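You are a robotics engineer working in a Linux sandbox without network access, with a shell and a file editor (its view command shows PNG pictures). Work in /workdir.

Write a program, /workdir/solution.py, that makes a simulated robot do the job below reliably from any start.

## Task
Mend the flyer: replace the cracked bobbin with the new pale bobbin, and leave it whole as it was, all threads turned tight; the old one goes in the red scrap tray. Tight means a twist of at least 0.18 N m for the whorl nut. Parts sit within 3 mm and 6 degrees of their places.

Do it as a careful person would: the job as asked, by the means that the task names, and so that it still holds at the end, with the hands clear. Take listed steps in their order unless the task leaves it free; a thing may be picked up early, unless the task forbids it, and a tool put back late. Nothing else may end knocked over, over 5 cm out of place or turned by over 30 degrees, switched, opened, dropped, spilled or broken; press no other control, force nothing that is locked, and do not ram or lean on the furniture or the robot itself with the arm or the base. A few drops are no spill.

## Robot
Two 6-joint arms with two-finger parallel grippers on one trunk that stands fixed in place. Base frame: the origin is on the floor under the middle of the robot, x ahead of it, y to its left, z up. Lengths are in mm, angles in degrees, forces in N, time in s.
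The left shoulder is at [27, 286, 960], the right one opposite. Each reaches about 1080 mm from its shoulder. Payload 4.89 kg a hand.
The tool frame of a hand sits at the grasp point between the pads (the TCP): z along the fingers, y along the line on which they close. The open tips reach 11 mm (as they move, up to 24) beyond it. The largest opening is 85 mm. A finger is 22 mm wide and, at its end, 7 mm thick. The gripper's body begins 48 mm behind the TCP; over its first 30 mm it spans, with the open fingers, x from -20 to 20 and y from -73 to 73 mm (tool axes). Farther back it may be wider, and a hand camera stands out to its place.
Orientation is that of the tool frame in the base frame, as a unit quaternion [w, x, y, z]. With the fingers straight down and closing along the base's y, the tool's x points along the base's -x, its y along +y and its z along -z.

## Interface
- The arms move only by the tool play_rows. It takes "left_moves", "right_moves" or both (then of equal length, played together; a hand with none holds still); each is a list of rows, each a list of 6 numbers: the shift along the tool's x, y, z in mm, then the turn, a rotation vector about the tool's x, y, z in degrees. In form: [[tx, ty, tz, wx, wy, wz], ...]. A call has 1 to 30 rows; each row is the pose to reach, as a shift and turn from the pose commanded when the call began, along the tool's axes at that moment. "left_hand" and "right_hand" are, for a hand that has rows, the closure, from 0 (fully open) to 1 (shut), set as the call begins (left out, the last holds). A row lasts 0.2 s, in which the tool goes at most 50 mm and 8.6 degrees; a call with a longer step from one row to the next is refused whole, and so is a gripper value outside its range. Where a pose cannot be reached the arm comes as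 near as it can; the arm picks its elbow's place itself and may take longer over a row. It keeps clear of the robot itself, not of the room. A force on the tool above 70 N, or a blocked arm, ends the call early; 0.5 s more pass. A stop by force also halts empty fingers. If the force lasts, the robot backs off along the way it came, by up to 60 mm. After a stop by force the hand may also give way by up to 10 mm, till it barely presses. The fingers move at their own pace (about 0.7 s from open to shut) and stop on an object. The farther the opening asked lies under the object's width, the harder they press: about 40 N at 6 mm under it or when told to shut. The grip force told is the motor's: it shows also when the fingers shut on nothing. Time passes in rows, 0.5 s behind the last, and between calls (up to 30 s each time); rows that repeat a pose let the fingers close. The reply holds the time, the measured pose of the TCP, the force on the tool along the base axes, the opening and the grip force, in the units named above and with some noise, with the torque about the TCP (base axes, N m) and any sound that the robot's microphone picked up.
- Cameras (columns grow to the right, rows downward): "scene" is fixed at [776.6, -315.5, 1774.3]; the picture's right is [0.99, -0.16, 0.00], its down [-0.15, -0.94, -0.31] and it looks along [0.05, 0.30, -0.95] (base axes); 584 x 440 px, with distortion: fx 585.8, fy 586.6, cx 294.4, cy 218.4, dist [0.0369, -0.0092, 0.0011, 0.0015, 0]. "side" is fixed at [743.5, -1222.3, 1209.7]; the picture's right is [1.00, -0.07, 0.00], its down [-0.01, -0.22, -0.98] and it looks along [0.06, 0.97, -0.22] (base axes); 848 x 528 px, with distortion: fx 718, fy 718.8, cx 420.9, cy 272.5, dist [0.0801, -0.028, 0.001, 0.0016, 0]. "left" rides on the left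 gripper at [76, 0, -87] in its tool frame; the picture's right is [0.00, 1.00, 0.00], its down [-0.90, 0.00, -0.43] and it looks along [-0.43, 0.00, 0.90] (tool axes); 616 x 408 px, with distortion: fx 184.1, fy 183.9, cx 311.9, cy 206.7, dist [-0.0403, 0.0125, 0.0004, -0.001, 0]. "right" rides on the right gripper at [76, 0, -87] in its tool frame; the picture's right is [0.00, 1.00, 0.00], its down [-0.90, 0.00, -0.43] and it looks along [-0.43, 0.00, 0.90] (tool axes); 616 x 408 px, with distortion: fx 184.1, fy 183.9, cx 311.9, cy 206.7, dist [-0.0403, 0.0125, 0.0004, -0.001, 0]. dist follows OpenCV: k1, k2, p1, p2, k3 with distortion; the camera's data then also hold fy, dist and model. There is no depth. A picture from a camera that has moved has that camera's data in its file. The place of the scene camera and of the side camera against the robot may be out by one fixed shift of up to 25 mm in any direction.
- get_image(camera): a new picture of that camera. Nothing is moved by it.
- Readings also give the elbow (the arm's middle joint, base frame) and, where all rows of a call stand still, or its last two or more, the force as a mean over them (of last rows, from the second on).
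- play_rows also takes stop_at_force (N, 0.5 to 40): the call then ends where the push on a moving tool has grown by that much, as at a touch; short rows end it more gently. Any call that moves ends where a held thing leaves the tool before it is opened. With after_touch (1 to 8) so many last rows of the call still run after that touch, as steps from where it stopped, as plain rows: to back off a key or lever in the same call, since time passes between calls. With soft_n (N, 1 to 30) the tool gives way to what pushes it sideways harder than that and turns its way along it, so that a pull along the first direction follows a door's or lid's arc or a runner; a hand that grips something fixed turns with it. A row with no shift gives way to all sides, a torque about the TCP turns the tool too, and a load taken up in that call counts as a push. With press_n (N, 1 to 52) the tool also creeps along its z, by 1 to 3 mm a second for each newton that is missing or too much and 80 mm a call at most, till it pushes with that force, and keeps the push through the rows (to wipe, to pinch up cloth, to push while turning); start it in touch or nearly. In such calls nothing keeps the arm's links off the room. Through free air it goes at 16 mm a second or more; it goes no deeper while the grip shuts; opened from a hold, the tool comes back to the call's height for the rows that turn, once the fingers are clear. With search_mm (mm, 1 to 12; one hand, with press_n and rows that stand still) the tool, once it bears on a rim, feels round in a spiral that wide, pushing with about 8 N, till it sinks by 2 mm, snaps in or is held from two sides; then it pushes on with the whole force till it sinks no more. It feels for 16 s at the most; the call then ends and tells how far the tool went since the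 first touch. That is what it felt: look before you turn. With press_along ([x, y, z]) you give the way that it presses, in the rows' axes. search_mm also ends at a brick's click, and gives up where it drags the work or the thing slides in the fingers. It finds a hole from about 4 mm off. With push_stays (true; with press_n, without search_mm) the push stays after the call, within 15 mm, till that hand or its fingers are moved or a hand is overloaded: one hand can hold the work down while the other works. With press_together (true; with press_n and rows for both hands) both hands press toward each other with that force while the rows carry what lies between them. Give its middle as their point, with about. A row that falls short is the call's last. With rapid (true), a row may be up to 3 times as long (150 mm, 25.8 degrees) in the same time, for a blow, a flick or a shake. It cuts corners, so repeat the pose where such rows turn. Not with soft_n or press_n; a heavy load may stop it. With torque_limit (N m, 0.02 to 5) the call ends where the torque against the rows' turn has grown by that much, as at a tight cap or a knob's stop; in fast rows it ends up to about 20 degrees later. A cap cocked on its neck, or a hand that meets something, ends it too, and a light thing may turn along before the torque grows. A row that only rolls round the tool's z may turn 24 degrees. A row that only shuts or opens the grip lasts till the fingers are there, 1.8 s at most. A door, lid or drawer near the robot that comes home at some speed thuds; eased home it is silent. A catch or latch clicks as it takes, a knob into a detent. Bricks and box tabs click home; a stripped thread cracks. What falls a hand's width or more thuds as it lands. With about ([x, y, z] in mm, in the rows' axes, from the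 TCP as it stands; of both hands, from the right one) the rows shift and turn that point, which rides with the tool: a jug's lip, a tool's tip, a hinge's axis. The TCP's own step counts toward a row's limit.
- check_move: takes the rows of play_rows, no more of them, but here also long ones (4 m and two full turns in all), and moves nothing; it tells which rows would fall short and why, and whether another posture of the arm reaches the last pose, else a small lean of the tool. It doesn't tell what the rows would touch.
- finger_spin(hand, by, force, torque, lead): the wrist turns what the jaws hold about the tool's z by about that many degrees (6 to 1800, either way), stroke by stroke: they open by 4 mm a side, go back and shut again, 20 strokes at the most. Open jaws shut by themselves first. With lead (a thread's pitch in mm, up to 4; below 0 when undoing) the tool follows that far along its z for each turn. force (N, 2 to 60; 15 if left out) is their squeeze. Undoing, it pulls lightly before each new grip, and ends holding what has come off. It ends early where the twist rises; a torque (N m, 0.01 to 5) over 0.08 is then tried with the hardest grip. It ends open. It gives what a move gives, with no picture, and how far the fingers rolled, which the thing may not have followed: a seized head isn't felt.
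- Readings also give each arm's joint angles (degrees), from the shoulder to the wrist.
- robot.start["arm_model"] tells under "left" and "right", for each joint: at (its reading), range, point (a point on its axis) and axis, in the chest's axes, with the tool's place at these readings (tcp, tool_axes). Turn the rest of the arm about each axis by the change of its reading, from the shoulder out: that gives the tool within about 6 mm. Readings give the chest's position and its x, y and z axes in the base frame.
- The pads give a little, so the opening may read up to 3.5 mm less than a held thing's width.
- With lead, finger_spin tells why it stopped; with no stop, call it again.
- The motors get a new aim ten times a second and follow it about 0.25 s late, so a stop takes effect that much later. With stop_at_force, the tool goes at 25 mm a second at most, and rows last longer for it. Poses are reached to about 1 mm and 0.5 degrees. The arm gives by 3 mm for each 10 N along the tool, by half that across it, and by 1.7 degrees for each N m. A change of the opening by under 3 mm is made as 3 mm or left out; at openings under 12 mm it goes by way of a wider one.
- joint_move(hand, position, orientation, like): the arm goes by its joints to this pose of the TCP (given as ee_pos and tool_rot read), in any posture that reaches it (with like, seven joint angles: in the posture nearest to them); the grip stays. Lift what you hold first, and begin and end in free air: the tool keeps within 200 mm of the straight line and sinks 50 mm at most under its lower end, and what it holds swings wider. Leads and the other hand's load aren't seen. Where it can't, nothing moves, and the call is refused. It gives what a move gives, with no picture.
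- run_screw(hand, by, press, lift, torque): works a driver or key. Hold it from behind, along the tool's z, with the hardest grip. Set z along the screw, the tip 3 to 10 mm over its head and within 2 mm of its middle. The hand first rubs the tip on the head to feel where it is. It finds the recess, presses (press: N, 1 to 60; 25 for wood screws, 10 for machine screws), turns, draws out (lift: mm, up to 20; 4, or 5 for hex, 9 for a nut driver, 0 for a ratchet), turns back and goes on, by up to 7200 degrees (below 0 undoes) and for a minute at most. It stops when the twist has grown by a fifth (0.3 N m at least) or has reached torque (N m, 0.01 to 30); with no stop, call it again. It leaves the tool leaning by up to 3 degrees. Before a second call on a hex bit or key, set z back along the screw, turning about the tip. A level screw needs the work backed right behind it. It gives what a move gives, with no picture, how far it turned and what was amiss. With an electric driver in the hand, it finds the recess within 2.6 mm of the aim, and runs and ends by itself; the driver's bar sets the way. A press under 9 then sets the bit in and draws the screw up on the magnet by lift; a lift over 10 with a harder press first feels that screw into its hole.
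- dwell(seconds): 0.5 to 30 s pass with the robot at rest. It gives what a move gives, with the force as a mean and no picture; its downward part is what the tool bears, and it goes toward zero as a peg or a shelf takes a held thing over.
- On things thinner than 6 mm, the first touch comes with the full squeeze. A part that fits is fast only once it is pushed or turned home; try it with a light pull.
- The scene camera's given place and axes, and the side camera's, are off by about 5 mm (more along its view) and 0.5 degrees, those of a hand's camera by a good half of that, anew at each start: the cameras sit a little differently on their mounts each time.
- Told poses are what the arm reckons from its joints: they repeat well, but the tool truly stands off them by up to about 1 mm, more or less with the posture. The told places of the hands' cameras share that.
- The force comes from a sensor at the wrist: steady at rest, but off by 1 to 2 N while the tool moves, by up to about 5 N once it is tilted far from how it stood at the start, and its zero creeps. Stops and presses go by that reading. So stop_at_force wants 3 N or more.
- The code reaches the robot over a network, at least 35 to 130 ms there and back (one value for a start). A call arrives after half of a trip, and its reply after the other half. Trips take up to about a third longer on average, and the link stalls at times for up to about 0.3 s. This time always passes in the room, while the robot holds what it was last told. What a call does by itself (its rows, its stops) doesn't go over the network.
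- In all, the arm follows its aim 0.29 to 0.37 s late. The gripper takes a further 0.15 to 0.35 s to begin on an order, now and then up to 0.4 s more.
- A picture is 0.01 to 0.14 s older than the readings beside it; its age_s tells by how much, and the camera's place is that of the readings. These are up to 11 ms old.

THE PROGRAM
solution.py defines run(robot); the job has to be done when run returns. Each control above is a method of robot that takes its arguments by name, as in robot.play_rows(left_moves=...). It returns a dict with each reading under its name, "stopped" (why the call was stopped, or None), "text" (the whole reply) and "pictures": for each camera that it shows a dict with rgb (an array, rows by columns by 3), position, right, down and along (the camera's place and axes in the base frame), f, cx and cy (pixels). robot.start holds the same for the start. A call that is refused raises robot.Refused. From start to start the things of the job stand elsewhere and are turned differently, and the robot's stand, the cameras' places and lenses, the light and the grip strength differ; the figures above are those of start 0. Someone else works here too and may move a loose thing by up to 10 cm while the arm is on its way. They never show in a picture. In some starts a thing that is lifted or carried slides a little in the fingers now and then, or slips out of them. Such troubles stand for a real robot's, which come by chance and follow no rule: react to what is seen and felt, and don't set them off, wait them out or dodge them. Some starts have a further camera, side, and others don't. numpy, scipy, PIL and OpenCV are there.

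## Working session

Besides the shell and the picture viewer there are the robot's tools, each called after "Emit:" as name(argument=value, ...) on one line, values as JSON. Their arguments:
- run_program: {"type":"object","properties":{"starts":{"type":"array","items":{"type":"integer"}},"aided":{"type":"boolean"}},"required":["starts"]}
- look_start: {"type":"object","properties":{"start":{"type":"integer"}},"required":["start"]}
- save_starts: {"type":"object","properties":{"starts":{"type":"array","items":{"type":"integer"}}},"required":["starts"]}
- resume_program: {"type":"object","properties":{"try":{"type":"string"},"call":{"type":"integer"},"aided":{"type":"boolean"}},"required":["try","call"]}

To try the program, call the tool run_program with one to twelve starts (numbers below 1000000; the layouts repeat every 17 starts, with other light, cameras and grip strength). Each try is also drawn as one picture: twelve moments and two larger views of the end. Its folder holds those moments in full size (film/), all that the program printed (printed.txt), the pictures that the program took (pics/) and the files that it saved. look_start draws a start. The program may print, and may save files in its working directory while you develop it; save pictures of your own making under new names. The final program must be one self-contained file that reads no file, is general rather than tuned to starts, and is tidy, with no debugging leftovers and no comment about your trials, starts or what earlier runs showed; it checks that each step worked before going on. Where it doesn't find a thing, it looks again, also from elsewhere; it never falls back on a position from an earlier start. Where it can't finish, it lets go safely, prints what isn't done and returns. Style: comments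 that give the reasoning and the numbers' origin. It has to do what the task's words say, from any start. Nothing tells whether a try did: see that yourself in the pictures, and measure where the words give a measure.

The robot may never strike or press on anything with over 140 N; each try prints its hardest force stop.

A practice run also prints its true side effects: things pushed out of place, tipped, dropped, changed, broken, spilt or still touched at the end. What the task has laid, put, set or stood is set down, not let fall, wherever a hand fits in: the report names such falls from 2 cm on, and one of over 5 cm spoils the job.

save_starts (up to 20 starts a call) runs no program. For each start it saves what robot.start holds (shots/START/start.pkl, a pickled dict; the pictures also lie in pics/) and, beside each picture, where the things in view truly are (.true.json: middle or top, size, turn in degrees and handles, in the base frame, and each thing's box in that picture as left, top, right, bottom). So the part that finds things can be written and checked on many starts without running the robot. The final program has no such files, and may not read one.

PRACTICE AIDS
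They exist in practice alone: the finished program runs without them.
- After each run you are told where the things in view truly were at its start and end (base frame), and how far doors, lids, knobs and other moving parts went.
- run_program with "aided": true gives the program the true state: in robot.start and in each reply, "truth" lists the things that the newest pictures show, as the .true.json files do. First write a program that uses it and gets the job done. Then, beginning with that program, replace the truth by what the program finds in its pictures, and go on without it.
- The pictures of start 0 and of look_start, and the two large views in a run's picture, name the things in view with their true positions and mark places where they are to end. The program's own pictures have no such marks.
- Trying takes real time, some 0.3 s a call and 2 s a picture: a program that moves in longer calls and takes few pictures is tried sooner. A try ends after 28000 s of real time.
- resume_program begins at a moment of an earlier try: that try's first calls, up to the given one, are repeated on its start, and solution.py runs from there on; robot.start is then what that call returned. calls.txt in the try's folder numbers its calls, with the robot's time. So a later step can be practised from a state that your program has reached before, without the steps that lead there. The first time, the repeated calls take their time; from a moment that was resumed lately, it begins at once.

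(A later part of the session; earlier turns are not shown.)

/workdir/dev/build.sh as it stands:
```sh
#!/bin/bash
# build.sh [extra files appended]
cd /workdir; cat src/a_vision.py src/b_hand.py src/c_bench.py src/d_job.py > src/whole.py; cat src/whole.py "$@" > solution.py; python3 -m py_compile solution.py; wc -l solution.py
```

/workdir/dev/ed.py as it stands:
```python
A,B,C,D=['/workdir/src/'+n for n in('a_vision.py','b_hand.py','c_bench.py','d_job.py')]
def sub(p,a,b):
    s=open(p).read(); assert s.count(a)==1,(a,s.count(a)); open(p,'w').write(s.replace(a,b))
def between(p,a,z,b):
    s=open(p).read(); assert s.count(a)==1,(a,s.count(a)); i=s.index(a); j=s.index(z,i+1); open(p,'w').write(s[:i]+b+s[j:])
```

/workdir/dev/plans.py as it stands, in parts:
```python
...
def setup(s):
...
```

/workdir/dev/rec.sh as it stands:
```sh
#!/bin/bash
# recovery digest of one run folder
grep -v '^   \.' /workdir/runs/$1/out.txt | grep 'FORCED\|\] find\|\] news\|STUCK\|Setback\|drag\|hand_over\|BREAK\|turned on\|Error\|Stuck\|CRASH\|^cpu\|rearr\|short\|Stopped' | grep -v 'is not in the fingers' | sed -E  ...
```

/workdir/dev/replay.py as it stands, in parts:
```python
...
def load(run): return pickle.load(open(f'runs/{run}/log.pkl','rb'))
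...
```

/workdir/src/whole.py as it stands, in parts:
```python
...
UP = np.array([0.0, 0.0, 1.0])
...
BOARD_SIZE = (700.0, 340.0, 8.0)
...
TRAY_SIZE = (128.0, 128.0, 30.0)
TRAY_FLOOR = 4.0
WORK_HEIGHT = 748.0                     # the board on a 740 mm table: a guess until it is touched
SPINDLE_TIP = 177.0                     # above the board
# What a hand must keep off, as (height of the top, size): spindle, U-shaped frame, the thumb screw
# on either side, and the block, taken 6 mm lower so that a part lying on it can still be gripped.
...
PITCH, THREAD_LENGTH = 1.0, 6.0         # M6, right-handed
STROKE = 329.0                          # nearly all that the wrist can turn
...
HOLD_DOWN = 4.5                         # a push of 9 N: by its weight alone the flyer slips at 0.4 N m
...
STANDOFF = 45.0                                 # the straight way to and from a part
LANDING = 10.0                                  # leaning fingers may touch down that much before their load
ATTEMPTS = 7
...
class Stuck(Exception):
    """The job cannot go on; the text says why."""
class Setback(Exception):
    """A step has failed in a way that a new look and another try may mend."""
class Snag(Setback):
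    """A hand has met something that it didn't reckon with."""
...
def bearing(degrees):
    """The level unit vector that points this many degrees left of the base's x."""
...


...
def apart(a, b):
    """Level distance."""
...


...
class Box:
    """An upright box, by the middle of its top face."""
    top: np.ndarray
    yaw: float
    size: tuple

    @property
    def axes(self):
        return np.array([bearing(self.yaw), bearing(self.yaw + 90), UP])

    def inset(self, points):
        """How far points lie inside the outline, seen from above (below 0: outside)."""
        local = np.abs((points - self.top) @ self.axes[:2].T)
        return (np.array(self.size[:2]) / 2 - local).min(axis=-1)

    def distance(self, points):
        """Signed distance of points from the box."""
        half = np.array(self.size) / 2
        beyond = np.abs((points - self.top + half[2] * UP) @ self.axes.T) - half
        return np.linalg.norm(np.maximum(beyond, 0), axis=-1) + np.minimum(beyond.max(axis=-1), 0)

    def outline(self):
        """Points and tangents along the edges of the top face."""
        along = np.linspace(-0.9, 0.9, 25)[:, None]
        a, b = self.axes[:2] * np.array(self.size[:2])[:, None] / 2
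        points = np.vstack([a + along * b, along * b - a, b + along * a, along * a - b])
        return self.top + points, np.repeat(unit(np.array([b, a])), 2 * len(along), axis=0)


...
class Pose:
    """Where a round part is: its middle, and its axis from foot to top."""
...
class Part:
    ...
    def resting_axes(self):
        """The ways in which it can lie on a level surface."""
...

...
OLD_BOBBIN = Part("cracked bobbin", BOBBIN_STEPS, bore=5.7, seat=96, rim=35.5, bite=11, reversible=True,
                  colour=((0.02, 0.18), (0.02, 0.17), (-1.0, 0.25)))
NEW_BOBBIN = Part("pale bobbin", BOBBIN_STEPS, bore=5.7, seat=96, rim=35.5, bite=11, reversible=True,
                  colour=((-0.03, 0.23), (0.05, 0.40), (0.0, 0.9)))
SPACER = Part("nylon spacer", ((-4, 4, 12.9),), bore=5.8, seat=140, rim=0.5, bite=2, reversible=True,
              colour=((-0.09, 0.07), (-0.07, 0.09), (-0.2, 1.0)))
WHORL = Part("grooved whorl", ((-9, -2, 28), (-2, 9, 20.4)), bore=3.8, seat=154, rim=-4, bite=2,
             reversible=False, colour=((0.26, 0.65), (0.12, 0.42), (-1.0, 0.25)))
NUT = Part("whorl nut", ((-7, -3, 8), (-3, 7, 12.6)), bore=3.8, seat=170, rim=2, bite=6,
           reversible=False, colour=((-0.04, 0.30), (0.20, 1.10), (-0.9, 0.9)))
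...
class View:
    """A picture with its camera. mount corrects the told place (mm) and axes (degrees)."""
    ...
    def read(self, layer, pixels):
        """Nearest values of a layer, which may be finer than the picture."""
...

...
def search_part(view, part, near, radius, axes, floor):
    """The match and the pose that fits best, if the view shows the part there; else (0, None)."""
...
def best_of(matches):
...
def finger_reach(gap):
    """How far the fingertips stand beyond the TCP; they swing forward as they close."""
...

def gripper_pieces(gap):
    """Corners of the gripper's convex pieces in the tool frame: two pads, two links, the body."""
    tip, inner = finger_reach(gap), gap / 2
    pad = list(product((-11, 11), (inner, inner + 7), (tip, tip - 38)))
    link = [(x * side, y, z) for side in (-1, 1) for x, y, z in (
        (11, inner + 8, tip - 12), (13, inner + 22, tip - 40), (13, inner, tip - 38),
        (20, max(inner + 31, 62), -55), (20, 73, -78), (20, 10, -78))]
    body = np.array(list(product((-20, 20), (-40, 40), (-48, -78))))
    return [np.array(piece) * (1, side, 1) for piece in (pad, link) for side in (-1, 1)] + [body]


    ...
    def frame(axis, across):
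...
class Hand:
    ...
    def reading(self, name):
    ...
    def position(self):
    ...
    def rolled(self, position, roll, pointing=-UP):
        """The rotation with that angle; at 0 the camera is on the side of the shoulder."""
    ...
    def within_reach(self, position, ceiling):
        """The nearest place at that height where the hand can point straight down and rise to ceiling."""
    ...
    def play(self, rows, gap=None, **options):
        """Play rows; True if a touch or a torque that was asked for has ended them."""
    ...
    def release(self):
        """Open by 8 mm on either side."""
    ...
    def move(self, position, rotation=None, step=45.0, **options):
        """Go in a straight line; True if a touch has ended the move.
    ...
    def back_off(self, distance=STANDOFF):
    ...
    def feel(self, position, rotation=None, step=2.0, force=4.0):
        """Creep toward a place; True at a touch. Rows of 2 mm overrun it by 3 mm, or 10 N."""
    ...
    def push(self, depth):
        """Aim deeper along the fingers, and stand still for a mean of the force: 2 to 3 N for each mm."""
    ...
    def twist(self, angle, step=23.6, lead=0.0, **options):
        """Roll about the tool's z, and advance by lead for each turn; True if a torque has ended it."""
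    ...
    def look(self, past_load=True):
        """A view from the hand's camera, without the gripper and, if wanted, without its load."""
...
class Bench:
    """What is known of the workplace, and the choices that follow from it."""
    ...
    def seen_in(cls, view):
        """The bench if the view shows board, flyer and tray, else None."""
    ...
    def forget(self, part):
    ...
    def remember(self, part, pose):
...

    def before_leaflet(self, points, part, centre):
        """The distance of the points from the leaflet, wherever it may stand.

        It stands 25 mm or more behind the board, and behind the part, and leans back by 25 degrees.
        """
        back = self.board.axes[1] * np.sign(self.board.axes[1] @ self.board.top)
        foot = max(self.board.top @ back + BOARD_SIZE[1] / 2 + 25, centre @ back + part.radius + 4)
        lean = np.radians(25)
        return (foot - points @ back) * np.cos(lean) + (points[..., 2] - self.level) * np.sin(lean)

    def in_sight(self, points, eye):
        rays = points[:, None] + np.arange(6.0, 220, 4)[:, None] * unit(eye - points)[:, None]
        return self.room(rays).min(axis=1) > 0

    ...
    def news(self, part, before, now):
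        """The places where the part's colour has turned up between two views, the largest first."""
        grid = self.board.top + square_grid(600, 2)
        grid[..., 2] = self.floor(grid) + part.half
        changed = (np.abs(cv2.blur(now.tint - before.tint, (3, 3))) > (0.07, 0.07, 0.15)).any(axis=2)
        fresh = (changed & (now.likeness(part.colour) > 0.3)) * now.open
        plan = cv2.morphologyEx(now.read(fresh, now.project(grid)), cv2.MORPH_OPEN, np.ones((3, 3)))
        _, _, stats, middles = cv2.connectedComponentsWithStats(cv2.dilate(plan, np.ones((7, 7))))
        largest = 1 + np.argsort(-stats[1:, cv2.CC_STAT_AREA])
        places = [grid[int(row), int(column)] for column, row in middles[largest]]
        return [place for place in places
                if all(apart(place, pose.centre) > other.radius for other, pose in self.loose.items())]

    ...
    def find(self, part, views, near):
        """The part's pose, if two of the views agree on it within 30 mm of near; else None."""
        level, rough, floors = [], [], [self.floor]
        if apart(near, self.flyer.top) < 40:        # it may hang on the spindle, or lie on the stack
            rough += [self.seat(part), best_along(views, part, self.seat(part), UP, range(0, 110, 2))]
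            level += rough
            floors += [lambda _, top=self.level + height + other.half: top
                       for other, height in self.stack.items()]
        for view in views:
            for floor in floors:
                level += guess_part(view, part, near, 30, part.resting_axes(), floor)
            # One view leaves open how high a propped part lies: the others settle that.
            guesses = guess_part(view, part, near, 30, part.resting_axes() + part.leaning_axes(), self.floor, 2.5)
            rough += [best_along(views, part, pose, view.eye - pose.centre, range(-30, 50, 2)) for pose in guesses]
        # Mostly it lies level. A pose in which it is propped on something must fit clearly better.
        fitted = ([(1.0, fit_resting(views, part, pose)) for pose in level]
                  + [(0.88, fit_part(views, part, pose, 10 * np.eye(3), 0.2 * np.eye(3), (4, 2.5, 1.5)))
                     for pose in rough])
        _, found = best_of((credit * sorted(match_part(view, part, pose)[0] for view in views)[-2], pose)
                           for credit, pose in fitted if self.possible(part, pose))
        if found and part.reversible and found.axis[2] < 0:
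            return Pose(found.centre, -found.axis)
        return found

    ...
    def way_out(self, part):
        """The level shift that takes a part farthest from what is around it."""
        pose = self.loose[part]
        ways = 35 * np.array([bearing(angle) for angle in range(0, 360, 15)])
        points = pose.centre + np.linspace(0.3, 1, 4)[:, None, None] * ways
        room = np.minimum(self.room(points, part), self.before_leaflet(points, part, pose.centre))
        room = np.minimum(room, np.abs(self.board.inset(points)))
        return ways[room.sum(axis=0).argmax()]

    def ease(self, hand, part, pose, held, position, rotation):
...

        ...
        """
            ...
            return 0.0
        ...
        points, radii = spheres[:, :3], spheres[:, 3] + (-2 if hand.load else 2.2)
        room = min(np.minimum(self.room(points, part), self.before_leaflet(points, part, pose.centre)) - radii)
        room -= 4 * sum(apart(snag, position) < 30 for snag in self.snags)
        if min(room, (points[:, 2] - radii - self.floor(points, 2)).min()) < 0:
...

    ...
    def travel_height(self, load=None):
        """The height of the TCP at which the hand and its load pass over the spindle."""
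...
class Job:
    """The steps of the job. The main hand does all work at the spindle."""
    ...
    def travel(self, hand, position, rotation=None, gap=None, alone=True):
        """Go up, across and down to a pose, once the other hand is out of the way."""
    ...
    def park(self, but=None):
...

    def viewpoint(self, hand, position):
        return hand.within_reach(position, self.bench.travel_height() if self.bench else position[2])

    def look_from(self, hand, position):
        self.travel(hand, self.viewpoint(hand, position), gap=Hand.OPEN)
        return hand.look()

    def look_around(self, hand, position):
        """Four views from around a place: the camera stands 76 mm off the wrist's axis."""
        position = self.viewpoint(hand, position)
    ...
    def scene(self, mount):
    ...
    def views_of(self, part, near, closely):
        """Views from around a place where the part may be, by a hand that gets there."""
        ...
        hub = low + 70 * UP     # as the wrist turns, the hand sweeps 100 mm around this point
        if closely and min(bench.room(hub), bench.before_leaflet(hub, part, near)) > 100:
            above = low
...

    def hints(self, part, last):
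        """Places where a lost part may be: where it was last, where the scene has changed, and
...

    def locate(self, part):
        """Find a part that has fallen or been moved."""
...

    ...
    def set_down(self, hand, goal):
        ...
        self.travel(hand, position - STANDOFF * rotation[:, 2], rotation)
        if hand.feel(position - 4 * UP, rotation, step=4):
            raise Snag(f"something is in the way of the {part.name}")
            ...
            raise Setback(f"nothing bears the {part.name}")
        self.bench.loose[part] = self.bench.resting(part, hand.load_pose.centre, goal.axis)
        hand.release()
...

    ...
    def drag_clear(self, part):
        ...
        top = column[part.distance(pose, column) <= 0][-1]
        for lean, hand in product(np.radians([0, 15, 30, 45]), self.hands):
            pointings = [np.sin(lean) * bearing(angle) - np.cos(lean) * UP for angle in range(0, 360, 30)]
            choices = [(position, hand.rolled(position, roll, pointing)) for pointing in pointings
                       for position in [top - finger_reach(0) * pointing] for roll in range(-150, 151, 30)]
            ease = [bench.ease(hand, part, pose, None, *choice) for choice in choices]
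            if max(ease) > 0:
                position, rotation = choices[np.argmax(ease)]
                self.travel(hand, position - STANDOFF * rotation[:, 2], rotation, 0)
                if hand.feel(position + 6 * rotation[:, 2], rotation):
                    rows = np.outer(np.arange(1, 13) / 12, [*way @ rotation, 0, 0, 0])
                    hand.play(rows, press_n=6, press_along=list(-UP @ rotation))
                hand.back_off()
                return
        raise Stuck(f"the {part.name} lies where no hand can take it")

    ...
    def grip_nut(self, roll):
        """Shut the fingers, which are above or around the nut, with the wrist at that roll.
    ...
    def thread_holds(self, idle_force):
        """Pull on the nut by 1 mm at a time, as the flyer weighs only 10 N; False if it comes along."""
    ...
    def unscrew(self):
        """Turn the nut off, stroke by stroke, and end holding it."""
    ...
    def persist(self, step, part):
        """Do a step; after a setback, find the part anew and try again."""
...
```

```bash
cd /workdir && f() { cut -c1-${1:-230} | sed 's/   \. //; s/, /,/g; s/  */ /g'; }; for r in 102 109 103 107; do echo == $r; python3 - $r <<'EOF' | f
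import sys
L=open(f'runs/019_start{sys.argv[1]}/out.txt').read().split('\n')
for i,l in enumerate(L):
    if l.startswith('Setback') and 'in the way of' not in l and not any('FORCED' in x for x in L[i-4:i]):
        for key in ('] find','] plan','] watch_part'):
            print(next(x for x in L[i::-1] if key in x))
        print(L[i-1]); print(l)
EOF
done
```

```text
== 102
[160-160 t286.2] find[grooved whorl,[],[843.56 129.1 757.1 ]] -> Pose([840. 128.9 757.1],[ 0. 0. -1.]) truth [840.0,129.0,757.0] 179
[160-160 t286.2] plan[grooved whorl,32,[right,left]] -> [left,Hold([-3. 0. 21.7],[-0. 0. 1.],56,8),Pose([618.6 211.1 767.1],[-0. -0. -1.])] truth [840.0,129.0,757.0] 179
[163-164 t322.6] watch_part[left,grooved whorl] -> True truth [840.0,129.0,757.0] 179
166 t326.2 l move<feel<pick n12 p[837.9,130.7,799.9] F[-0.4,0.1,0.4] M-0.05 gap72.3/0.2 j-18.7 stopped in row 9 (left hand): the force on the tool changed 
Setback: the fingers met something on their way to the grooved whorl.
[177-177 t340.1] find[grooved whorl,[],[840.81 128.78 757.1 ]] -> Pose([839.9 128.8 757.1],[ 0. 0. -1.]) truth [840.0,129.0,757.0] 179
[177-177 t340.1] plan[grooved whorl,32,[right,left]] -> [left,Hold([-6. 0. 21.7],[-0. 0. 1.],56,8),Pose([618.6 211.1 767.1],[-0. -0. -1.])] truth [840.0,129.0,757.0] 179
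[180-181 t376.4] watch_part[left,grooved whorl] -> True truth [840.0,129.0,757.0] 179
183 t380.4 l move<feel<pick n12 p[835.1,130.7,793.8] F[0.0,0.8,0.9] M-0.02 gap72.3/0.1 j-18.8 stopped in row 11 (left hand): the force on the tool changed
Setback: the fingers met something on their way to the grooved whorl.
[209-209 t444.1] find[grooved whorl,[],[839.81 128.59 757.1 ]] -> Pose([840.1 128.6 757.1],[ 0. 0. -1.]) truth [840.0,129.0,757.0] 179
[194-194 t393.6] plan[grooved whorl,32,[right,left]] -> [left,Hold([-0.7 0. 21.6],[-0.17 0. 0.98],56,8),Pose([618.6 211.1 767.1],[-0. -0. -1.])] truth [840.0,129.0,757.0] 179
[198-213 t463.2] watch_part[left,grooved whorl] -> True truth [840.0,129.0,757.0] 179
NOTE 231 move<travel<set_down heard: thud
Setback: the grooved whorl is not in the fingers.
[428-428 t918.3] find[pale bobbin,[],[498.75 150.85 788.1 ]] -> Pose([497.1 152.6 788.1],[0. 0. 1.]) truth [497.0,153.0,788.0] 180
[464-464 t984.3] plan[nylon spacer,1,[right],30] -> [right,Hold([ 0. 0. 22.1],[ 0. 0. -1.],25.8,8),Pose([768.2 -44.4 888.1],[0. 0. 1.])] truth [842.0,-224.0,752.0] 0
[467-468 t992.5] watch_part[right,nylon spacer] -> True truth [842.0,-224.0,752.0] 0
STOP stopped in row 4 (right hand): the held thing left the tool; the commanded pose is now the measured one
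Setback: the nylon spacer is not in the fingers.
== 109
[101-101 t174.4] find[whorl nut,[],[ 628.35 -112.44 785.2 ]] -> Pose([ 628.4 -112.5 785.2],[0. 0. 1.]) truth [629.0,-112.0,785.0] 0
[101-101 t174.4] plan[whorl nut,1,[right],60] -> [right,Hold([ 0.3 0. 23.6],[-0.17 0. -0.98],25.2,8),Pose([519.5 -7.5 765.2],[0. 0. 1.])] truth [629.0,-112.0,785.0] 0
[104-105 t205.3] watch_part[right,whorl nut] -> True truth [629.0,-112.0,785.0] 0
107 t210.4 r move<feel<pick n12 p[625.5,-110.5,810.1] F[-0.3,0.0,1.0] M0.04 gap41.4/0.0 j49.1 stopped in row 12 (right hand): the force on the tool change
Setback: the fingers met something on their way to the whorl nut.
== 103
[114-114 t224.4] find[whorl nut,[],[335.22 187.62 747.1 ]] -> Pose([338.3 189.1 747.1],[0. 0. 1.]) truth [338.0,189.0,747.0] 0
[114-114 t224.4] plan[whorl nut,1,[right],60] -> [right,Hold([-3. 0. 19.6],[ 0. 0. -1.],25.2,8),Pose([579.2 109.6 765.1],[0. 0. 1.])] truth [338.0,189.0,747.0] 0
[118-119 t242.0] watch_part[right,whorl nut] -> True truth [338.0,189.0,747.0] 0
NOTE 126 move<travel<set_down heard: thud
Setback: the whorl nut is not in the fingers.
[474-474 t883.4] find[grooved whorl,[],[472.59 133.15 757.1 ]] -> Pose([472.6 133.2 757.1],[0. 0. 1.]) truth [473.0,133.0,757.0] 0
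[474-474 t883.4] plan[grooved whorl,1,[right],30] -> [right,Hold([ 0. 0. 13.7],[ 0. 0. -1.],56,8),Pose([728.5 -8.2 902.1],[0. 0. 1.])] truth [473.0,133.0,757.0] 0
[477-478 t906.6] watch_part[right,grooved whorl] -> True truth [473.0,133.0,757.0] 0
NOTE 484 move<travel<slide_on heard: thud
Setback: the grooved whorl is not in the fingers.
== 107
[218-218 t386.4] find[cracked bobbin,[],[718.61 121.3 788.1 ]] -> Pose([722.7 126.6 776.1],[-0.87 0.49 0. ]) truth [722.0,127.0,775.0] 90
[221-221 t402.4] plan[cracked bobbin,1,[left,right],60] -> [left,Hold([30.7 0. 26.4],[-0.87 0. -0.5 ],56,8),Pose([963.9 -14.7 802.1],[0. 0. 1.])] truth [722.0,127.0,775.0] 90
[224-225 t409.6] watch_part[left,cracked bobbin] -> True truth [722.0,127.0,775.0] 90
STOP stopped in row 4 (left hand): the held thing left the tool; the commanded pose is now the measured one
Setback: the cracked bobbin is not in the fingers.
[659-659 t1190.4] find[whorl nut,[],[643.9 214.2 905.6]] -> Pose([643.7 213.3 755.1],[0. 0. 1.]) truth [644.0,214.0,755.0] 0
[659-659 t1190.4] plan[whorl nut,1,[left],30] -> [left,Hold([ 0. 0. 19.6],[ 0. 0. -1.],25.2,8),Pose([842.1 163.5 918.1],[0. 0. 1.])] truth [644.0,214.0,755.0] 0
[662-663 t1205.0] watch_part[left,whorl nut] -> True truth [644.0,214.0,755.0] 0
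STOP stopped in row 3 (left hand): the held thing left the tool; the commanded pose is now the measured one
Setback: the whorl nut is not in the fingers.
```

```bash
cd /workdir && cat > dev/slips.py <<'EOF'
import glob,re,sys
for d in sorted(glob.glob('runs/0*')):
    try: L=open(d+'/out.txt').read().split('\n')
    except Exception: continue
    for i,l in enumerate(L):
        if l.startswith('STOP') and 'left the tool' in l and not any('FORCED' in x for x in L[i-4:i]):
            prev=[x for x in L[:i] if x.startswith('   . ')]
            a=re.search(r'p\[([^\]]*)\]',prev[-2]).group(1); b=re.search(r'p\[([^\]]*)\]',prev[-1]).group(1)
            tg=next((float(re.search(r' t([0-9.]+)',x).group(1)) for x in prev[::-1] if ' grip<' in x),0); t=float(re.search(r' t([0-9.]+)',prev[-1]).group(1))
            f=next((x for x in L[i:] if '] find' in x or '] locate' in x),''); m=re.search(r'\[([a-z ]+).*truth (.*)',f)
            print(d[5:],prev[-1].split()[4],prev[-1].split()[5],l.split()[4],f'dt{t-tg:.0f}',[round(float(x)) for x in a.split(',')][2],[round(float(x)) for x in b.split(',')],m and (m.group(1)[-6:]+' '+m.group(2).replace('.0','')))
EOF
python3 dev/slips.py
```

```text
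010_start19 move<travel<look_around n1 1 dt7 958 [577, 34, 963] rl nut [577, 34, 924] 0
010_start19 move<feel<lift_off n8 6 dt2 916 [576, 33, 939]  whorl [577, 34, 902] 0
010_start19 move<travel<set_down n4 4 dt4 820 [505, 204, 985] rl nut [504, 204, 755] 0
010_start19 move<pick<rearrange n4 4 dt2 775 [507, 222, 820] rl nut [505, 223, 755] 0
010_start25 move<travel<set_down n18 18 dt13 986 [495, 148, 985] rl nut [658, 175, 755] 180
010_start30 move<pick<fetch n4 4 dt2 832 [692, 333, 877] bobbin [692, 334, 788] 0
017_start19 move<pick<rearrange n3 3 dt1 779 [721, 5, 823]  whorl [722, 4, 757] 180
017_start28 move<pick<fetch n3 3 dt2 771 [584, 75, 816]  whorl [584, 75, 757] 0
017_start29 move<travel<slide_on n4 4 dt3 876 [705, 116, 1029] bobbin [789, 75, 775] 90
019_start102 move<travel<set_down n20 20 dt22 1180 [600, 182, 1004]  whorl [575, 182, 757] 0
019_start102 move<back_off<pick n4 4 dt2 774 [842, -224, 818] spacer [842, -225, 752] 0
019_start103 move<travel<set_down n6 6 dt5 985 [579, 105, 984] rl nut [494, 257, 755] 0
019_start103 move<travel<slide_on n4 4 dt3 816 [472, 134, 986]  whorl [472, 134, 757] 0
019_start104 move<feel<lift_off n20 20 dt4 893 [582, 31, 988] bobbin [582, 31, 849] 1
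019_start107 move<travel<set_down n4 4 dt11 1030 [919, -29, 865] bobbin [942, -21, 792] 180
019_start107 move<back_off<pick n3 3 dt1 774 [643, 213, 819] rl nut [644, 213, 755] 0
```

```bash
cd /workdir && cat > dev/s_res.py <<'EOF'
def _resume(P, side):
    P.start = {**_pickle.load(open('/workdir/shots/0/start.pkl', 'rb')), **P.start}
    job = Job(P); job.hands.sort(key=lambda h: h.side != side); job.out = [job.main]
    return job, job.main
def _tw(hand, a, n):
    M = []
    for i in range(n): hand.twist(a); M.append(int(round(100 * hand.reading('moment')[2])))
    return M
def _st(P, hand, tag, *a):
    hand.look(); n, f = P.T['whorl nut'], P.T['spinning flyer']
    print('@', tag, *a, 'F', hand.reading('contact_force'), 'gap', hand.gap, 'nut', n['centre'], n['yaw'], n['tilt'], 'flyer', f['centre'], f['yaw'])
def _pull(hand, n=3):
    F = []
    for i in range(n): hand.push(-1); F.append((float(hand.position[2]), float(hand.reading('contact_force')[2])))
    hand.push(n); return F
EOF
cat > dev/s_x.py <<'EOF'
def _scenario(P):
    job, hand = _resume(P, 'right'); _st(P, hand, 'start')
    _st(P, hand, 'ccw', _tw(hand, -1.5, 8)); _st(P, hand, 'cw', _tw(hand, 3, 10)); _st(P, hand, 'pull', _pull(hand, 2))
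    hand.push(4.5); _st(P, hand, 'ccw held', _tw(hand, -3, 20)); _st(P, hand, 'ccw held', _tw(hand, -3, 20)); hand.push(-4.5); _st(P, hand, 'pull', _pull(hand))
EOF
dev/build.sh dev/harness.py dev/s_res.py dev/s_x.py
```

```text
1629 solution.py
```

Emit:
resume_program(try="019_start108", call=106, aided=true)

```text
start 108: the program ran to its end; ended at 281 s after 74 calls; force stops 0; side effects: flyer nut is still touched; picture: runs/020_start108/film.png
truly, at the start (base frame, mm): spinning flyer middle [819.0, -112.0, 836.0], turned -36.0 degrees; pale bobbin middle [770.0, 150.0, 788.0], turned 86.0 degrees; nylon spacer middle [822.0, -107.0, 888.0], turned -36.0 degrees; grooved whorl middle [822.0, -107.0, 902.0], turned -36.0 degrees; whorl nut middle [822.0, -107.0, 918.0], turned -36.0 degrees; cracked bobbin middle [822.0, -107.0, 844.0], turned -36.0 degrees; red scrap tray top [988.0, -218.0, 752.0], turned -134.0 degrees
truly, at the end (base frame, mm): spinning flyer middle [819.0, -114.0, 836.0], turned -35.0 degrees; pale bobbin middle [770.0, 149.0, 788.0], turned 86.0 degrees; nylon spacer middle [823.0, -109.0, 888.0], turned -35.0 degrees; grooved whorl middle [823.0, -109.0, 902.0], turned -35.0 degrees; whorl nut middle [823.0, -109.0, 924.0], turned 172.0 degrees; cracked bobbin middle [823.0, -109.0, 844.0], turned -35.0 degrees; red scrap tray top [988.0, -218.0, 752.0], turned -134.0 degrees; blue work board middle [781.0, -88.0, 744.0], turned -44.0 degrees; scrap tray middle [988.0, -218.0, 763.0], turned -44.0 degrees; flyer leaflet middle [1013.0, 165.0, 873.0], turned -52.0 degrees
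```

```bash
cd /workdir && grep -v '^   \.' $(ls -d runs/* | tail -1)/out.txt | sed 's/, / /g' | cut -c1-260
```

```text
@ start F [-0.7  2.1 -0.5] gap 25.2 nut [823.0 -106.0 924.0] 65.0 0 flyer [819.0 -112.0 836.0] -36.0
@ ccw [-3 -24 -34 -42 -51 -62 -51 -49] F [ 0.2  0.1 -0.6] gap 26.1 nut [822.0 -107.0 924.0] 68.0 0 flyer [819.0 -112.0 836.0] -35.0
NOTE 19 <genexpr><twist<_tw right hand out of reach approached as far as the arm can: row 1 (row 1: joint 6 at its end (1 is at the shoulder); short by 2.0 mm and 4.0 degrees)
NOTE 20 <genexpr><twist<_tw right hand out of reach approached as far as the arm can: row 1 (row 1: joint 6 at its end (1 is at the shoulder); short by 1.0 mm and 3.0 degrees)
@ cw [0 1 2 3 1 1 1 2 -2 -3] F [-1.5  5.3  0.1] gap 25.5 nut [823.0 -108.0 924.0] 51.0 0 flyer [819.0 -113.0 837.0] -35.0
@ pull [(943.7 -0.7) (943.7 -2.3)] F [-1.5  4.2 -0.4] gap 25.5 nut [822.0 -108.0 924.0] 51.0 0 flyer [819.0 -113.0 837.0] -35.0
@ ccw held [-4 -3 -2 -2 -1 0 -1 0 -1 -1 -2 -1 -1 -2 -2 0 -3 -1 1 0] F [-2.   2.   8.4] gap 25.5 nut [823.0 -108.0 924.0] 112.0 0 flyer [819.0 -114.0 836.0] -35.0
@ ccw held [-1 -1 -3 -2 -2 -2 -2 -1 -1 0 -2 0 -2 -2 -1 -1 0 -3 -2 -4] F [-1.7  2.2  8.7] gap 25.2 nut [823.0 -109.0 924.0] 172.0 1 flyer [819.0 -114.0 836.0] -35.0
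@ pull [(944.0 -0.9) (944.5 -0.9) (945.3 -0.9)] F [-0.3  2.2 -0.4] gap 25.2 nut [823.0 -109.0 924.0] 172.0 1 flyer [819.0 -114.0 836.0] -35.0
cpu 0 calls 74 pics 7 clock 281.3
```

```bash
cd /workdir && cat > /tmp/e.py <<'EOF'
import sys; sys.path.insert(0,'/workdir/dev')
from ed import *
between(D,'        for stroke in range(12):','            if not self.thread_holds(idle_force):\n                return','''        for _ in range(12):
            if stack[NUT] < NUT.seat + THREAD_LENGTH - 2:
                idle_force, _ = self.grip_nut(STROKE / 2)
                hand.push(HOLD_DOWN)
                hand.twist(-STROKE, lead=PITCH)
                hand.push(-HOLD_DOWN)
            else:
                # On the thread's very end it can lock and take the flyer along, till it is turned
                # in a little. So begin with that, and go slowly: a stop comes 0.3 s late.
                idle_force, _ = self.grip_nut(STROKE / 2 - 30)
                hand.twist(30, 9)
                hand.twist(-STROKE, 9, PITCH, torque_limit=0.15)
''')
EOF
python3 /tmp/e.py; cat >> dev/s_res.py <<'EOF'
def _rebuild(P, run, call):
    L = [e for e in _pickle.load(open(f'/workdir/runs/{run}/log.pkl', 'rb')) if e['n'] <= call]
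    main = next(e['cam'] for e in L if 'calibrate' in e['tag'])
    job, hand = _resume(P, main); e = L[-1]
    b = job.bench = Bench(*[Box(t.copy(), y, s) for t, y, s in e['bench']])
    for h in job.hands:
        m = [x['mount'] for x in L if x['cam'] == h.side and x['mount'].any()]
        if m: h.mount, h.calibrated = m[-1], True
    job.out = [h for h in job.hands if h.side == e['cam']] or [hand]
    job.first_scene = View(L[0]['pic'], np.zeros(6))
    job.first_scene.mount[:3] = job.first_scene.axes @ (b.board.top - Bench.seen_in(job.first_scene).board.top)
    for part in (NUT, WHORL, SPACER, OLD_BOBBIN, NEW_BOBBIN):
        b.forget(part); b.remember(part, Pose(np.array(e['truth'][part.name]['centre']), UP))
    return job, hand, b
EOF
cat > dev/s_x.py <<'EOF'
def _scenario(P):
    job, hand, b = _rebuild(P, '019_start108', 103); _st(P, hand, 'start')
    for i in range(7):
        job.unscrew(); _st(P, hand, 'off'); hand.move(hand.position + (6 + 5 * i) * UP); hand.release(); _st(P, hand, 'dropped')
        if P.T['whorl nut']['centre'][2] > 926 or P.T['whorl nut']['centre'][2] < 920: break
        b.stack[NUT] = 176
EOF
dev/build.sh dev/harness.py dev/s_res.py dev/s_x.py
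```

```text
1648 solution.py
```

Emit:
resume_program(try="019_start108", call=103, aided=true)

```text
start 108: the program ran to its end; ended at 386 s after 99 calls; force stops 0; side effects: none; picture: runs/021_start108/film.png
truly, at the start (base frame, mm): spinning flyer middle [819.0, -112.0, 836.0], turned -36.0 degrees; pale bobbin middle [770.0, 150.0, 788.0], turned 86.0 degrees; nylon spacer middle [822.0, -107.0, 888.0], turned -36.0 degrees; grooved whorl middle [822.0, -107.0, 902.0], turned -36.0 degrees; whorl nut middle [822.0, -107.0, 918.0], turned -36.0 degrees; cracked bobbin middle [822.0, -107.0, 844.0], turned -36.0 degrees; red scrap tray top [988.0, -218.0, 752.0], turned -134.0 degrees
truly, at the end (base frame, mm): spinning flyer middle [819.0, -112.0, 836.0], turned -36.0 degrees; pale bobbin middle [770.0, 150.0, 788.0], turned 86.0 degrees; nylon spacer middle [823.0, -107.0, 888.0], turned -36.0 degrees; grooved whorl middle [823.0, -107.0, 902.0], turned -36.0 degrees; whorl nut middle [823.0, -106.0, 924.0], turned -79.0 degrees; cracked bobbin middle [823.0, -106.0, 844.0], turned -36.0 degrees; red scrap tray top [988.0, -218.0, 752.0], turned -134.0 degrees; blue work board middle [781.0, -88.0, 744.0], turned -44.0 degrees; scrap tray middle [988.0, -218.0, 763.0], turned -44.0 degrees; flyer leaflet middle [1013.0, 165.0, 873.0], turned -52.0 degrees
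```

```bash
cd /workdir && grep '^@\|twist<unscrew\|Stuck\|Error\|Setback\|\] unscrew' $(ls -d runs/* | tail -1)/out.txt | sed 's/, / /g' | cut -c1-150
```

```text
@ start F [ 0.5  0.1 -0.4] gap 41.1 nut [823.0 -106.0 924.0] 65.0 0 flyer [819.0 -112.0 836.0] -36.0
   . 5 t226.0 r <genexpr><twist<unscrew n4 p[822.5 -106.0 942.6] F[0.1 -0.7 -0.2] M0.02 gap25.5/44.8 j164.4 
   . 6 t232.7 r <genexpr><twist<unscrew n30 p[822.6 -105.9 943.4] F[0.3 0.0 0.0] M-0.02 gap25.5/44.9 j-102.4 
   . 7 t234.8 r <genexpr><twist<unscrew n7 p[822.9 -105.8 944.3] F[-0.2 0.2 -0.1] M-0.01 gap25.5/44.7 j-164.6 
[1-11 t239.4] unscrew[] -> None 
@ off F [ 0.3  0.1 -1.3] gap 25.5 nut [823.0 -106.0 929.0] 0.0 0 flyer [819.0 -112.0 836.0] -36.0
@ dropped F [-0.3 -0.1 -0.6] gap 41.7 nut [823.0 -106.0 924.0] -8.0 0 flyer [819.0 -112.0 836.0] -36.0
   . 19 t249.2 r <genexpr><twist<unscrew n4 p[822.5 -106.0 944.0] F[0.7 0.1 -0.7] M0.0 gap25.5/45.1 j164.3 
   . 20 t255.9 r <genexpr><twist<unscrew n30 p[822.7 -106.2 944.5] F[-1.7 -2.0 -0.7] M-0.02 gap25.5/44.9 j-102.6 
   . 21 t258.0 r <genexpr><twist<unscrew n7 p[822.7 -105.8 944.2] F[0.6 0.1 -0.3] M-0.01 gap25.5/45.1 j-164.8 
[15-25 t262.4] unscrew[] -> None 
@ off F [ 0.2 -0.4 -0.8] gap 25.5 nut [823.0 -106.0 929.0] -72.0 0 flyer [819.0 -112.0 836.0] -36.0
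@ dropped F [ 0.3 -0.4 -0.9] gap 41.7 nut [823.0 -106.0 924.0] -81.0 0 flyer [819.0 -112.0 836.0] -36.0
   . 33 t272.6 r <genexpr><twist<unscrew n4 p[822.7 -105.7 943.3] F[0.4 -0.3 0.4] M0.03 gap25.2/44.7 j164.3 
   . 34 t279.3 r <genexpr><twist<unscrew n30 p[822.3 -106.1 943.7] F[0.3 -0.5 -0.8] M-0.02 gap25.2/44.7 j-102.6 
   . 35 t281.4 r <genexpr><twist<unscrew n7 p[822.1 -106.1 944.2] F[0.2 -0.3 -0.2] M0.01 gap25.2/44.6 j-164.6 
[29-39 t285.8] unscrew[] -> None 
@ off F [ 0.3 -0.1 -1.1] gap 25.2 nut [822.0 -106.0 929.0] -145.0 0 flyer [819.0 -112.0 836.0] -36.0
@ dropped F [ 0.  -0.3 -0.2] gap 41.1 nut [823.0 -106.0 924.0] -150.0 0 flyer [819.0 -112.0 836.0] -36.0
   . 47 t296.5 r <genexpr><twist<unscrew n4 p[822.5 -106.0 943.9] F[0.8 -0.2 -0.3] M0.01 gap26.1/45.3 j164.2 
   . 48 t303.2 r <genexpr><twist<unscrew n30 p[822.4 -106.2 944.0] F[0.2 -0.4 -0.4] M0.0 gap26.1/45.3 j-102.6 
   . 49 t305.3 r <genexpr><twist<unscrew n7 p[822.6 -106.0 944.3] F[0.5 -0.1 -0.5] M-0.01 gap26.1/45.3 j-164.7 
[43-53 t309.7] unscrew[] -> None 
@ off F [ 0.2  0.2 -1.6] gap 26.1 nut [822.0 -106.0 929.0] 148.0 0 flyer [819.0 -112.0 836.0] -36.0
@ dropped F [ 0.5 -0.1 -0.6] gap 42.0 nut [823.0 -106.0 924.0] 132.0 0 flyer [819.0 -112.0 836.0] -36.0
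   . 61 t321.2 r <genexpr><twist<unscrew n4 p[822.5 -105.8 943.9] F[1.1 -0.5 -0.3] M0.01 gap25.5/44.9 j164.7 
   . 62 t327.9 r <genexpr><twist<unscrew n30 p[822.5 -105.9 944.2] F[0.1 -0.3 -0.3] M0.0 gap25.2/44.9 j-102.3 
   . 63 t330.0 r <genexpr><twist<unscrew n7 p[822.6 -105.9 945.2] F[0.5 -0.1 -0.4] M-0.02 gap25.2/44.8 j-164.6 
[57-67 t334.4] unscrew[] -> None 
@ off F [ 0.6 -0.2 -0.8] gap 25.2 nut [823.0 -106.0 929.0] 71.0 0 flyer [819.0 -112.0 836.0] -36.0
@ dropped F [ 0.4 -0.1 -0.7] gap 41.1 nut [823.0 -106.0 924.0] 63.0 0 flyer [819.0 -112.0 836.0] -36.0
   . 75 t345.7 r <genexpr><twist<unscrew n4 p[822.7 -105.7 944.0] F[1.0 -0.9 -0.4] M0.02 gap25.2/45.1 j164.1 
   . 76 t352.4 r <genexpr><twist<unscrew n30 p[822.4 -106.3 944.1] F[0.1 0.2 -0.6] M-0.02 gap25.2/45.0 j-102.4 
   . 77 t354.5 r <genexpr><twist<unscrew n7 p[822.6 -106.0 944.9] F[0.5 -0.1 -0.5] M-0.02 gap25.2/44.8 j-165.0 
[71-81 t358.9] unscrew[] -> None 
@ off F [ 0.3 -0.4 -1. ] gap 25.2 nut [822.0 -106.0 929.0] -2.0 0 flyer [819.0 -112.0 836.0] -36.0
@ dropped F [ 0.4  0.3 -0.7] gap 41.1 nut [823.0 -106.0 924.0] -4.0 0 flyer [819.0 -112.0 836.0] -36.0
   . 89 t370.1 r <genexpr><twist<unscrew n4 p[822.6 -105.6 943.5] F[0.8 -0.7 -0.2] M0.03 gap26.4/44.9 j164.7 
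   . 90 t376.9 r <genexpr><twist<unscrew n30 p[822.4 -106.0 944.5] F[0.6 -3.2 -0.5] M0.0 gap26.4/45.1 j-102.3 
   . 91 t379.0 r <genexpr><twist<unscrew n7 p[822.4 -105.8 944.7] F[0.6 0.0 -0.6] M-0.02 gap26.4/45.3 j-164.6 
[85-95 t383.4] unscrew[] -> None 
@ off F [ 0.1 -0.5 -1.3] gap 26.4 nut [822.0 -106.0 929.0] -65.0 0 flyer [819.0 -112.0 836.0] -36.0
@ dropped F [ 0.5 -0.2 -0.1] gap 43.2 nut [823.0 -106.0 924.0] -79.0 0 flyer [819.0 -112.0 836.0] -36.0
```

```bash
cd /workdir && cat > /tmp/t.py <<'EOF'
import sys; sys.path[:0]=['dev']
from plans import *
for s in range(17):
    T={}
    for f in glob.glob(f'shots/{s}/pics/*.true.json'):
        t=json.load(open(f)); T.update({x['name']:x for x in (t['things'] if isinstance(t,dict) else t)})
    for d in glob.glob('runs/01[69]*')+glob.glob('runs/010*'):
        if int(d.split('start')[1])%17==s and 'flyer leaflet' not in T: T.update({k:v for k,v in load(d[5:])[8]['truth'].items() if k not in T})
    if 'flyer leaflet' not in T: print(s,None); continue
    job,b=setup(s); l=T['flyer leaflet']; back=b.board.axes[1]*np.sign(b.board.axes[1]@b.board.top); c=np.array(l['centre'])-b.board.top
    print(s,'along',round(c@b.board.axes[0]),'back',round(c@back-170),l['size'],l['foot_top_z'],round((l['yaw']-b.board.yaw+90)%180-90),'| flyer back',round((b.flyer.top-b.board.top)@back),'tray',round((b.tray.top-b.board.top)@back),'bobbin',round((b.loose[NEW_BOBBIN].centre-b.board.top)@back))
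EOF
python3 /tmp/t.py
```

```text
0 along -119 back 162 [420.0, 193.0, 265.0] [740.0, 1005.0] 1 | flyer back -43 tray 43 bobbin 109
1 along -50 back 181 [420.0, 193.0, 265.0] [740.0, 1005.0] -6 | flyer back 1 tray 50 bobbin 102
2 along -41 back 171 [420.0, 193.0, 265.0] [740.0, 1005.0] -14 | flyer back -57 tray 45 bobbin 95
3 along 37 back 134 [420.0, 193.0, 265.0] [740.0, 1005.0] -2 | flyer back -56 tray 42 bobbin 109
4 along -110 back 138 [420.0, 193.0, 265.0] [740.0, 1005.0] 4 | flyer back 27 tray 49 bobbin 57
5 along -65 back 154 [420.0, 193.0, 265.0] [740.0, 1005.0] 6 | flyer back 77 tray 45 bobbin 55
6 along 9 back 170 [420.0, 193.0, 265.0] [740.0, 1005.0] -8 | flyer back 12 tray 47 bobbin 161
7 along 22 back 189 [420.0, 193.0, 265.0] [740.0, 1005.0] -7 | flyer back -33 tray 42 bobbin 80
8 along -65 back 126 [420.0, 193.0, 265.0] [740.0, 1005.0] 2 | flyer back -44 tray 52 bobbin 144
9 along 43 back 189 [420.0, 193.0, 265.0] [740.0, 1005.0] -5 | flyer back -22 tray 43 bobbin 110
10 along -160 back 150 [420.0, 193.0, 265.0] [740.0, 1005.0] -4 | flyer back 9 tray 44 bobbin 99
11 along 42 back 194 [420.0, 193.0, 265.0] [740.0, 1005.0] 5 | flyer back -20 tray 52 bobbin 161
12 along -77 back 159 [420.0, 193.0, 265.0] [740.0, 1005.0] -13 | flyer back -65 tray 48 bobbin 124
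13 along -66 back 189 [420.0, 193.0, 265.0] [740.0, 1005.0] 15 | flyer back 59 tray 50 bobbin 124
14 along -23 back 164 [420.0, 193.0, 265.0] [740.0, 1005.0] -5 | flyer back 31 tray 45 bobbin 101
15 along -19 back 190 [420.0, 193.0, 265.0] [740.0, 1005.0] -2 | flyer back 70 tray 50 bobbin 143
16 along -30 back 177 [420.0, 193.0, 265.0] [740.0, 1005.0] -11 | flyer back -32 tray 46 bobbin 118
```

```bash
cd /workdir && cat > /tmp/e.py <<'EOF'
import sys; sys.path.insert(0,'/workdir/dev')
from ed import *
between(C,'    def before_leaflet(self','    def in_sight','''    @property
    def backward(self):
        return self.board.axes[1] * np.sign(self.board.axes[1] @ self.board.top)

    def behind(self, points):
        """How far the points lie behind the board's far edge."""
        return (points - self.board.top) @ self.backward - BOARD_SIZE[1] / 2

    def before_leaflet(self, points, free=0.0):
        """The least distance of the points from the leaflet, if the table is free so far behind the board."""
        lean = np.radians(LEAFLET_LEAN)
        return ((np.clip(free, *LEAFLET_FOOT) - self.behind(points)) * np.cos(lean)
                + (points[..., 2] - self.level) * np.sin(lean))

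''')
sub(A,'''TRAY_FLOOR = 4.0
''','''TRAY_FLOOR = 4.0
LEAFLET_FOOT = (25.0, 130.0)            # it stands somewhere that far behind the board
LEAFLET_LEAN = 25.0
''')
sub(C,'''        room = np.minimum(self.room(points, part), self.before_leaflet(points, part, pose.centre))
        room = np.minimum(room, np.abs(self.board.inset(points)))
''','''        room = np.minimum(self.room_at(part, pose, points), np.abs(self.board.inset(points)))
''')
sub(C,'''        room = min(np.minimum(self.room(points, part), self.before_leaflet(points, part, pose.centre)) - radii)
''','''        room = min(self.room_at(part, pose, points) - radii)
''')
sub(C,'''    def in_sight(self''','''    def room_at(self, part, pose, points):
        """The distance of the points from all but the part at pose, behind which the leaflet must be."""
        free = self.behind(pose.centre) + part.radius + 4
        return np.minimum(self.room(points, part), self.before_leaflet(points, free))

    def in_sight(self''')
sub(C,'''        return [place for place in places
                if all(''','''        return [place for place in places if self.behind(place) < LEAFLET_FOOT[1]
                and all(''')
between(D,'    def viewpoint(self','    def look_from','''    def viewpoint(self, hand, position):
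        """The nearest place in reach where the open fingers stay clear of the leaflet."""
        bench = self.bench
        if not bench:
            return hand.within_reach(position, position[2])
        position = position - max(0, bench.behind(position) - 50) * bench.backward
        return hand.within_reach(position, bench.travel_height())

''')
sub(D,'bench.before_leaflet(hub, part, near)','bench.before_leaflet(hub)')
between(D,'    def hints(self, part, last):','    def locate(self','''    def sightings(self, part, places):
        """The spots, within 170 mm of each of the places, where something looks like the part."""
        for place in places:
            _, pose = best_of(search_part(view, part, place, 170, part.resting_axes(), self.bench.floor)
                              for view in self.views_of(part, place, closely=False))
            if pose:
                yield pose.centre

    def hints(self, part, last):
        """Places where a lost part may be: about where it was last, on the spindle, where the
        scene has changed, and at last anywhere on and around the board."""
        bench = self.bench
        yield last
        yield from self.sightings(part, [last])
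        yield bench.flyer.top
        yield from bench.news(part, self.first_scene, self.scene(self.first_scene.mount))[:4]
        places = [bench.board.top + (along, across, 0) @ bench.board.axes
                  for along, across in product((-280, 0, 280), (-110, 110))]
        yield from self.sightings(part, sorted(places, key=lambda place: apart(place, last)))

''')
sub(C,'if apart(near, self.flyer.top) < 40:','if apart(near, self.flyer.top) < 60:')
between(D,'''        if hand.feel(position - 4 * UP, rotation, step=4):''','''        self.bench.loose[part] = self.bench.resting''','''        if not (hand.feel(position - 4 * UP, rotation, step=4) or hand.feel(position - 40 * UP, force=3)):
            raise Setback(f"nothing bears the {part.name}")
        # The corner of a leaning finger may touch down before the load does.
        if hand.position[2] - (position[2] - LANDING) > 6 + 14 * np.linalg.norm(rotation[2, :2]):
            raise Snag(f"something is in the way of the {part.name}")
''')
sub(A,'''# leaning fingers may touch down that much before their load''','''# the last of the way down, which is gone by feel''')
between(D,'''        for lean, hand in product(np.radians([0, 15''','''        raise Stuck(f"the {part.name} lies where''','''        for lean, hand in product(np.radians([0, 15, 30, 45]), self.hands):
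            pointings = [np.sin(lean) * bearing(angle) - np.cos(lean) * UP for angle in range(0, 360, 30)]
            rotations = [hand.rolled(top, roll, pointing) for pointing in pointings for roll in (-90, 0, 90, 160)]
            choices = [(top - rotation @ lowest_tip(rotation), rotation) for rotation in rotations]
            ease = [bench.ease(hand, part, pose, None, *choice) for choice in choices]
            if max(ease) > 0:
                position, rotation = choices[np.argmax(ease)]
                self.travel(hand, position - STANDOFF * rotation[:, 2], rotation, 0)
                if hand.feel(position + 6 * rotation[:, 2], rotation):
                    shares = np.linspace(-0.5, 1, 18).clip(0)       # at rest till the push has built up
                    hand.play(np.outer(shares, [*way @ rotation, 0, 0, 0]), press_n=6, press_along=list(-rotation[2]))
                hand.back_off()
                return
''')
sub(D,'for roll in (-90, 0, 90, 160)]','for roll in range(-150, 151, 30)]')
sub(B,'''def gripper_pieces(gap):''','''def lowest_tip(rotation):
    """The middle of the lowest face, edge or corner of the shut fingers' end, in the tool frame."""
    return np.append(-np.clip(8 * rotation[2, :2], -1, 1) * (11, 7), finger_reach(0))


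def gripper_pieces(gap):''')
EOF
python3 /tmp/e.py; cat > dev/s_x.py <<'EOF'
def _scenario(P):
    job, hand, b = _rebuild(P, '019_start106', 560); b.forget(NUT)
    job.locate(NUT); job.persist(job.put_on, NUT); job.park()
EOF
dev/build.sh dev/harness.py dev/s_res.py dev/s_x.py; grep -n 't1047.5' runs/019_start106/out.txt | cut -c1-80; grep '104[5-9]\.' runs/019_start106/calls.txt
```

```text
1672 solution.py
598:   . 560 t1047.5 r move<travel<slide_on n4 p[455.1, -443.2, 985.6] F[-0.3, 0
565 1046.1 s play_rows
566 1047.5 s play_rows
```

Emit:
resume_program(try="019_start106", call=566, aided=true)

```text
start 106: the program ran to its end; ended at 1048 s after 0 calls; force stops 0; side effects: none; picture: runs/022_start106/film.png
truly, at the start (base frame, mm): spinning flyer middle [459.0, -477.0, 836.0], turned -130.0 degrees; pale bobbin middle [494.0, -318.0, 788.0], turned 117.0 degrees; nylon spacer middle [464.0, -481.0, 888.0], turned -130.0 degrees; grooved whorl middle [464.0, -481.0, 902.0], turned -130.0 degrees; whorl nut middle [464.0, -481.0, 918.0], turned -130.0 degrees; cracked bobbin middle [464.0, -481.0, 844.0], turned -130.0 degrees; red scrap tray top [486.0, -684.0, 752.0], turned 180.0 degrees; scrap tray middle [486.0, -684.0, 763.0], turned -90.0 degrees; flyer leaflet middle [745.0, -546.0, 873.0], turned -86.0 degrees; blue work board middle [438.0, -443.0, 744.0], turned -90.0 degrees
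truly, at the end (base frame, mm): spinning flyer middle [459.0, -476.0, 836.0], turned -130.0 degrees; pale bobbin middle [464.0, -481.0, 844.0], turned -23.0 degrees; nylon spacer middle [464.0, -480.0, 888.0], turned -135.0 degrees; grooved whorl middle [464.0, -480.0, 902.0], turned -139.0 degrees; whorl nut middle [468.0, -434.0, 785.0], turned 108.0 degrees; cracked bobbin middle [483.0, -298.0, 788.0], turned -98.0 degrees; red scrap tray top [486.0, -684.0, 752.0], turned 180.0 degrees; blue work board middle [438.0, -443.0, 744.0], turned -90.0 degrees; scrap tray middle [486.0, -684.0, 763.0], turned -90.0 degrees; flyer leaflet middle [745.0, -546.0, 873.0], turned -86.0 degrees
```

```bash
cd /workdir && r=$(ls runs | tail -1); dev/rec.sh $r; grep 'drag_clear' runs/$r/out.txt | grep -v travel | cut -c1-150 | head -20
```

```text
AttributeError: 'NoneType' object has no attribute 'board'
CRASH
cpu 4 calls 0 pics 0 clock 1047.5
```

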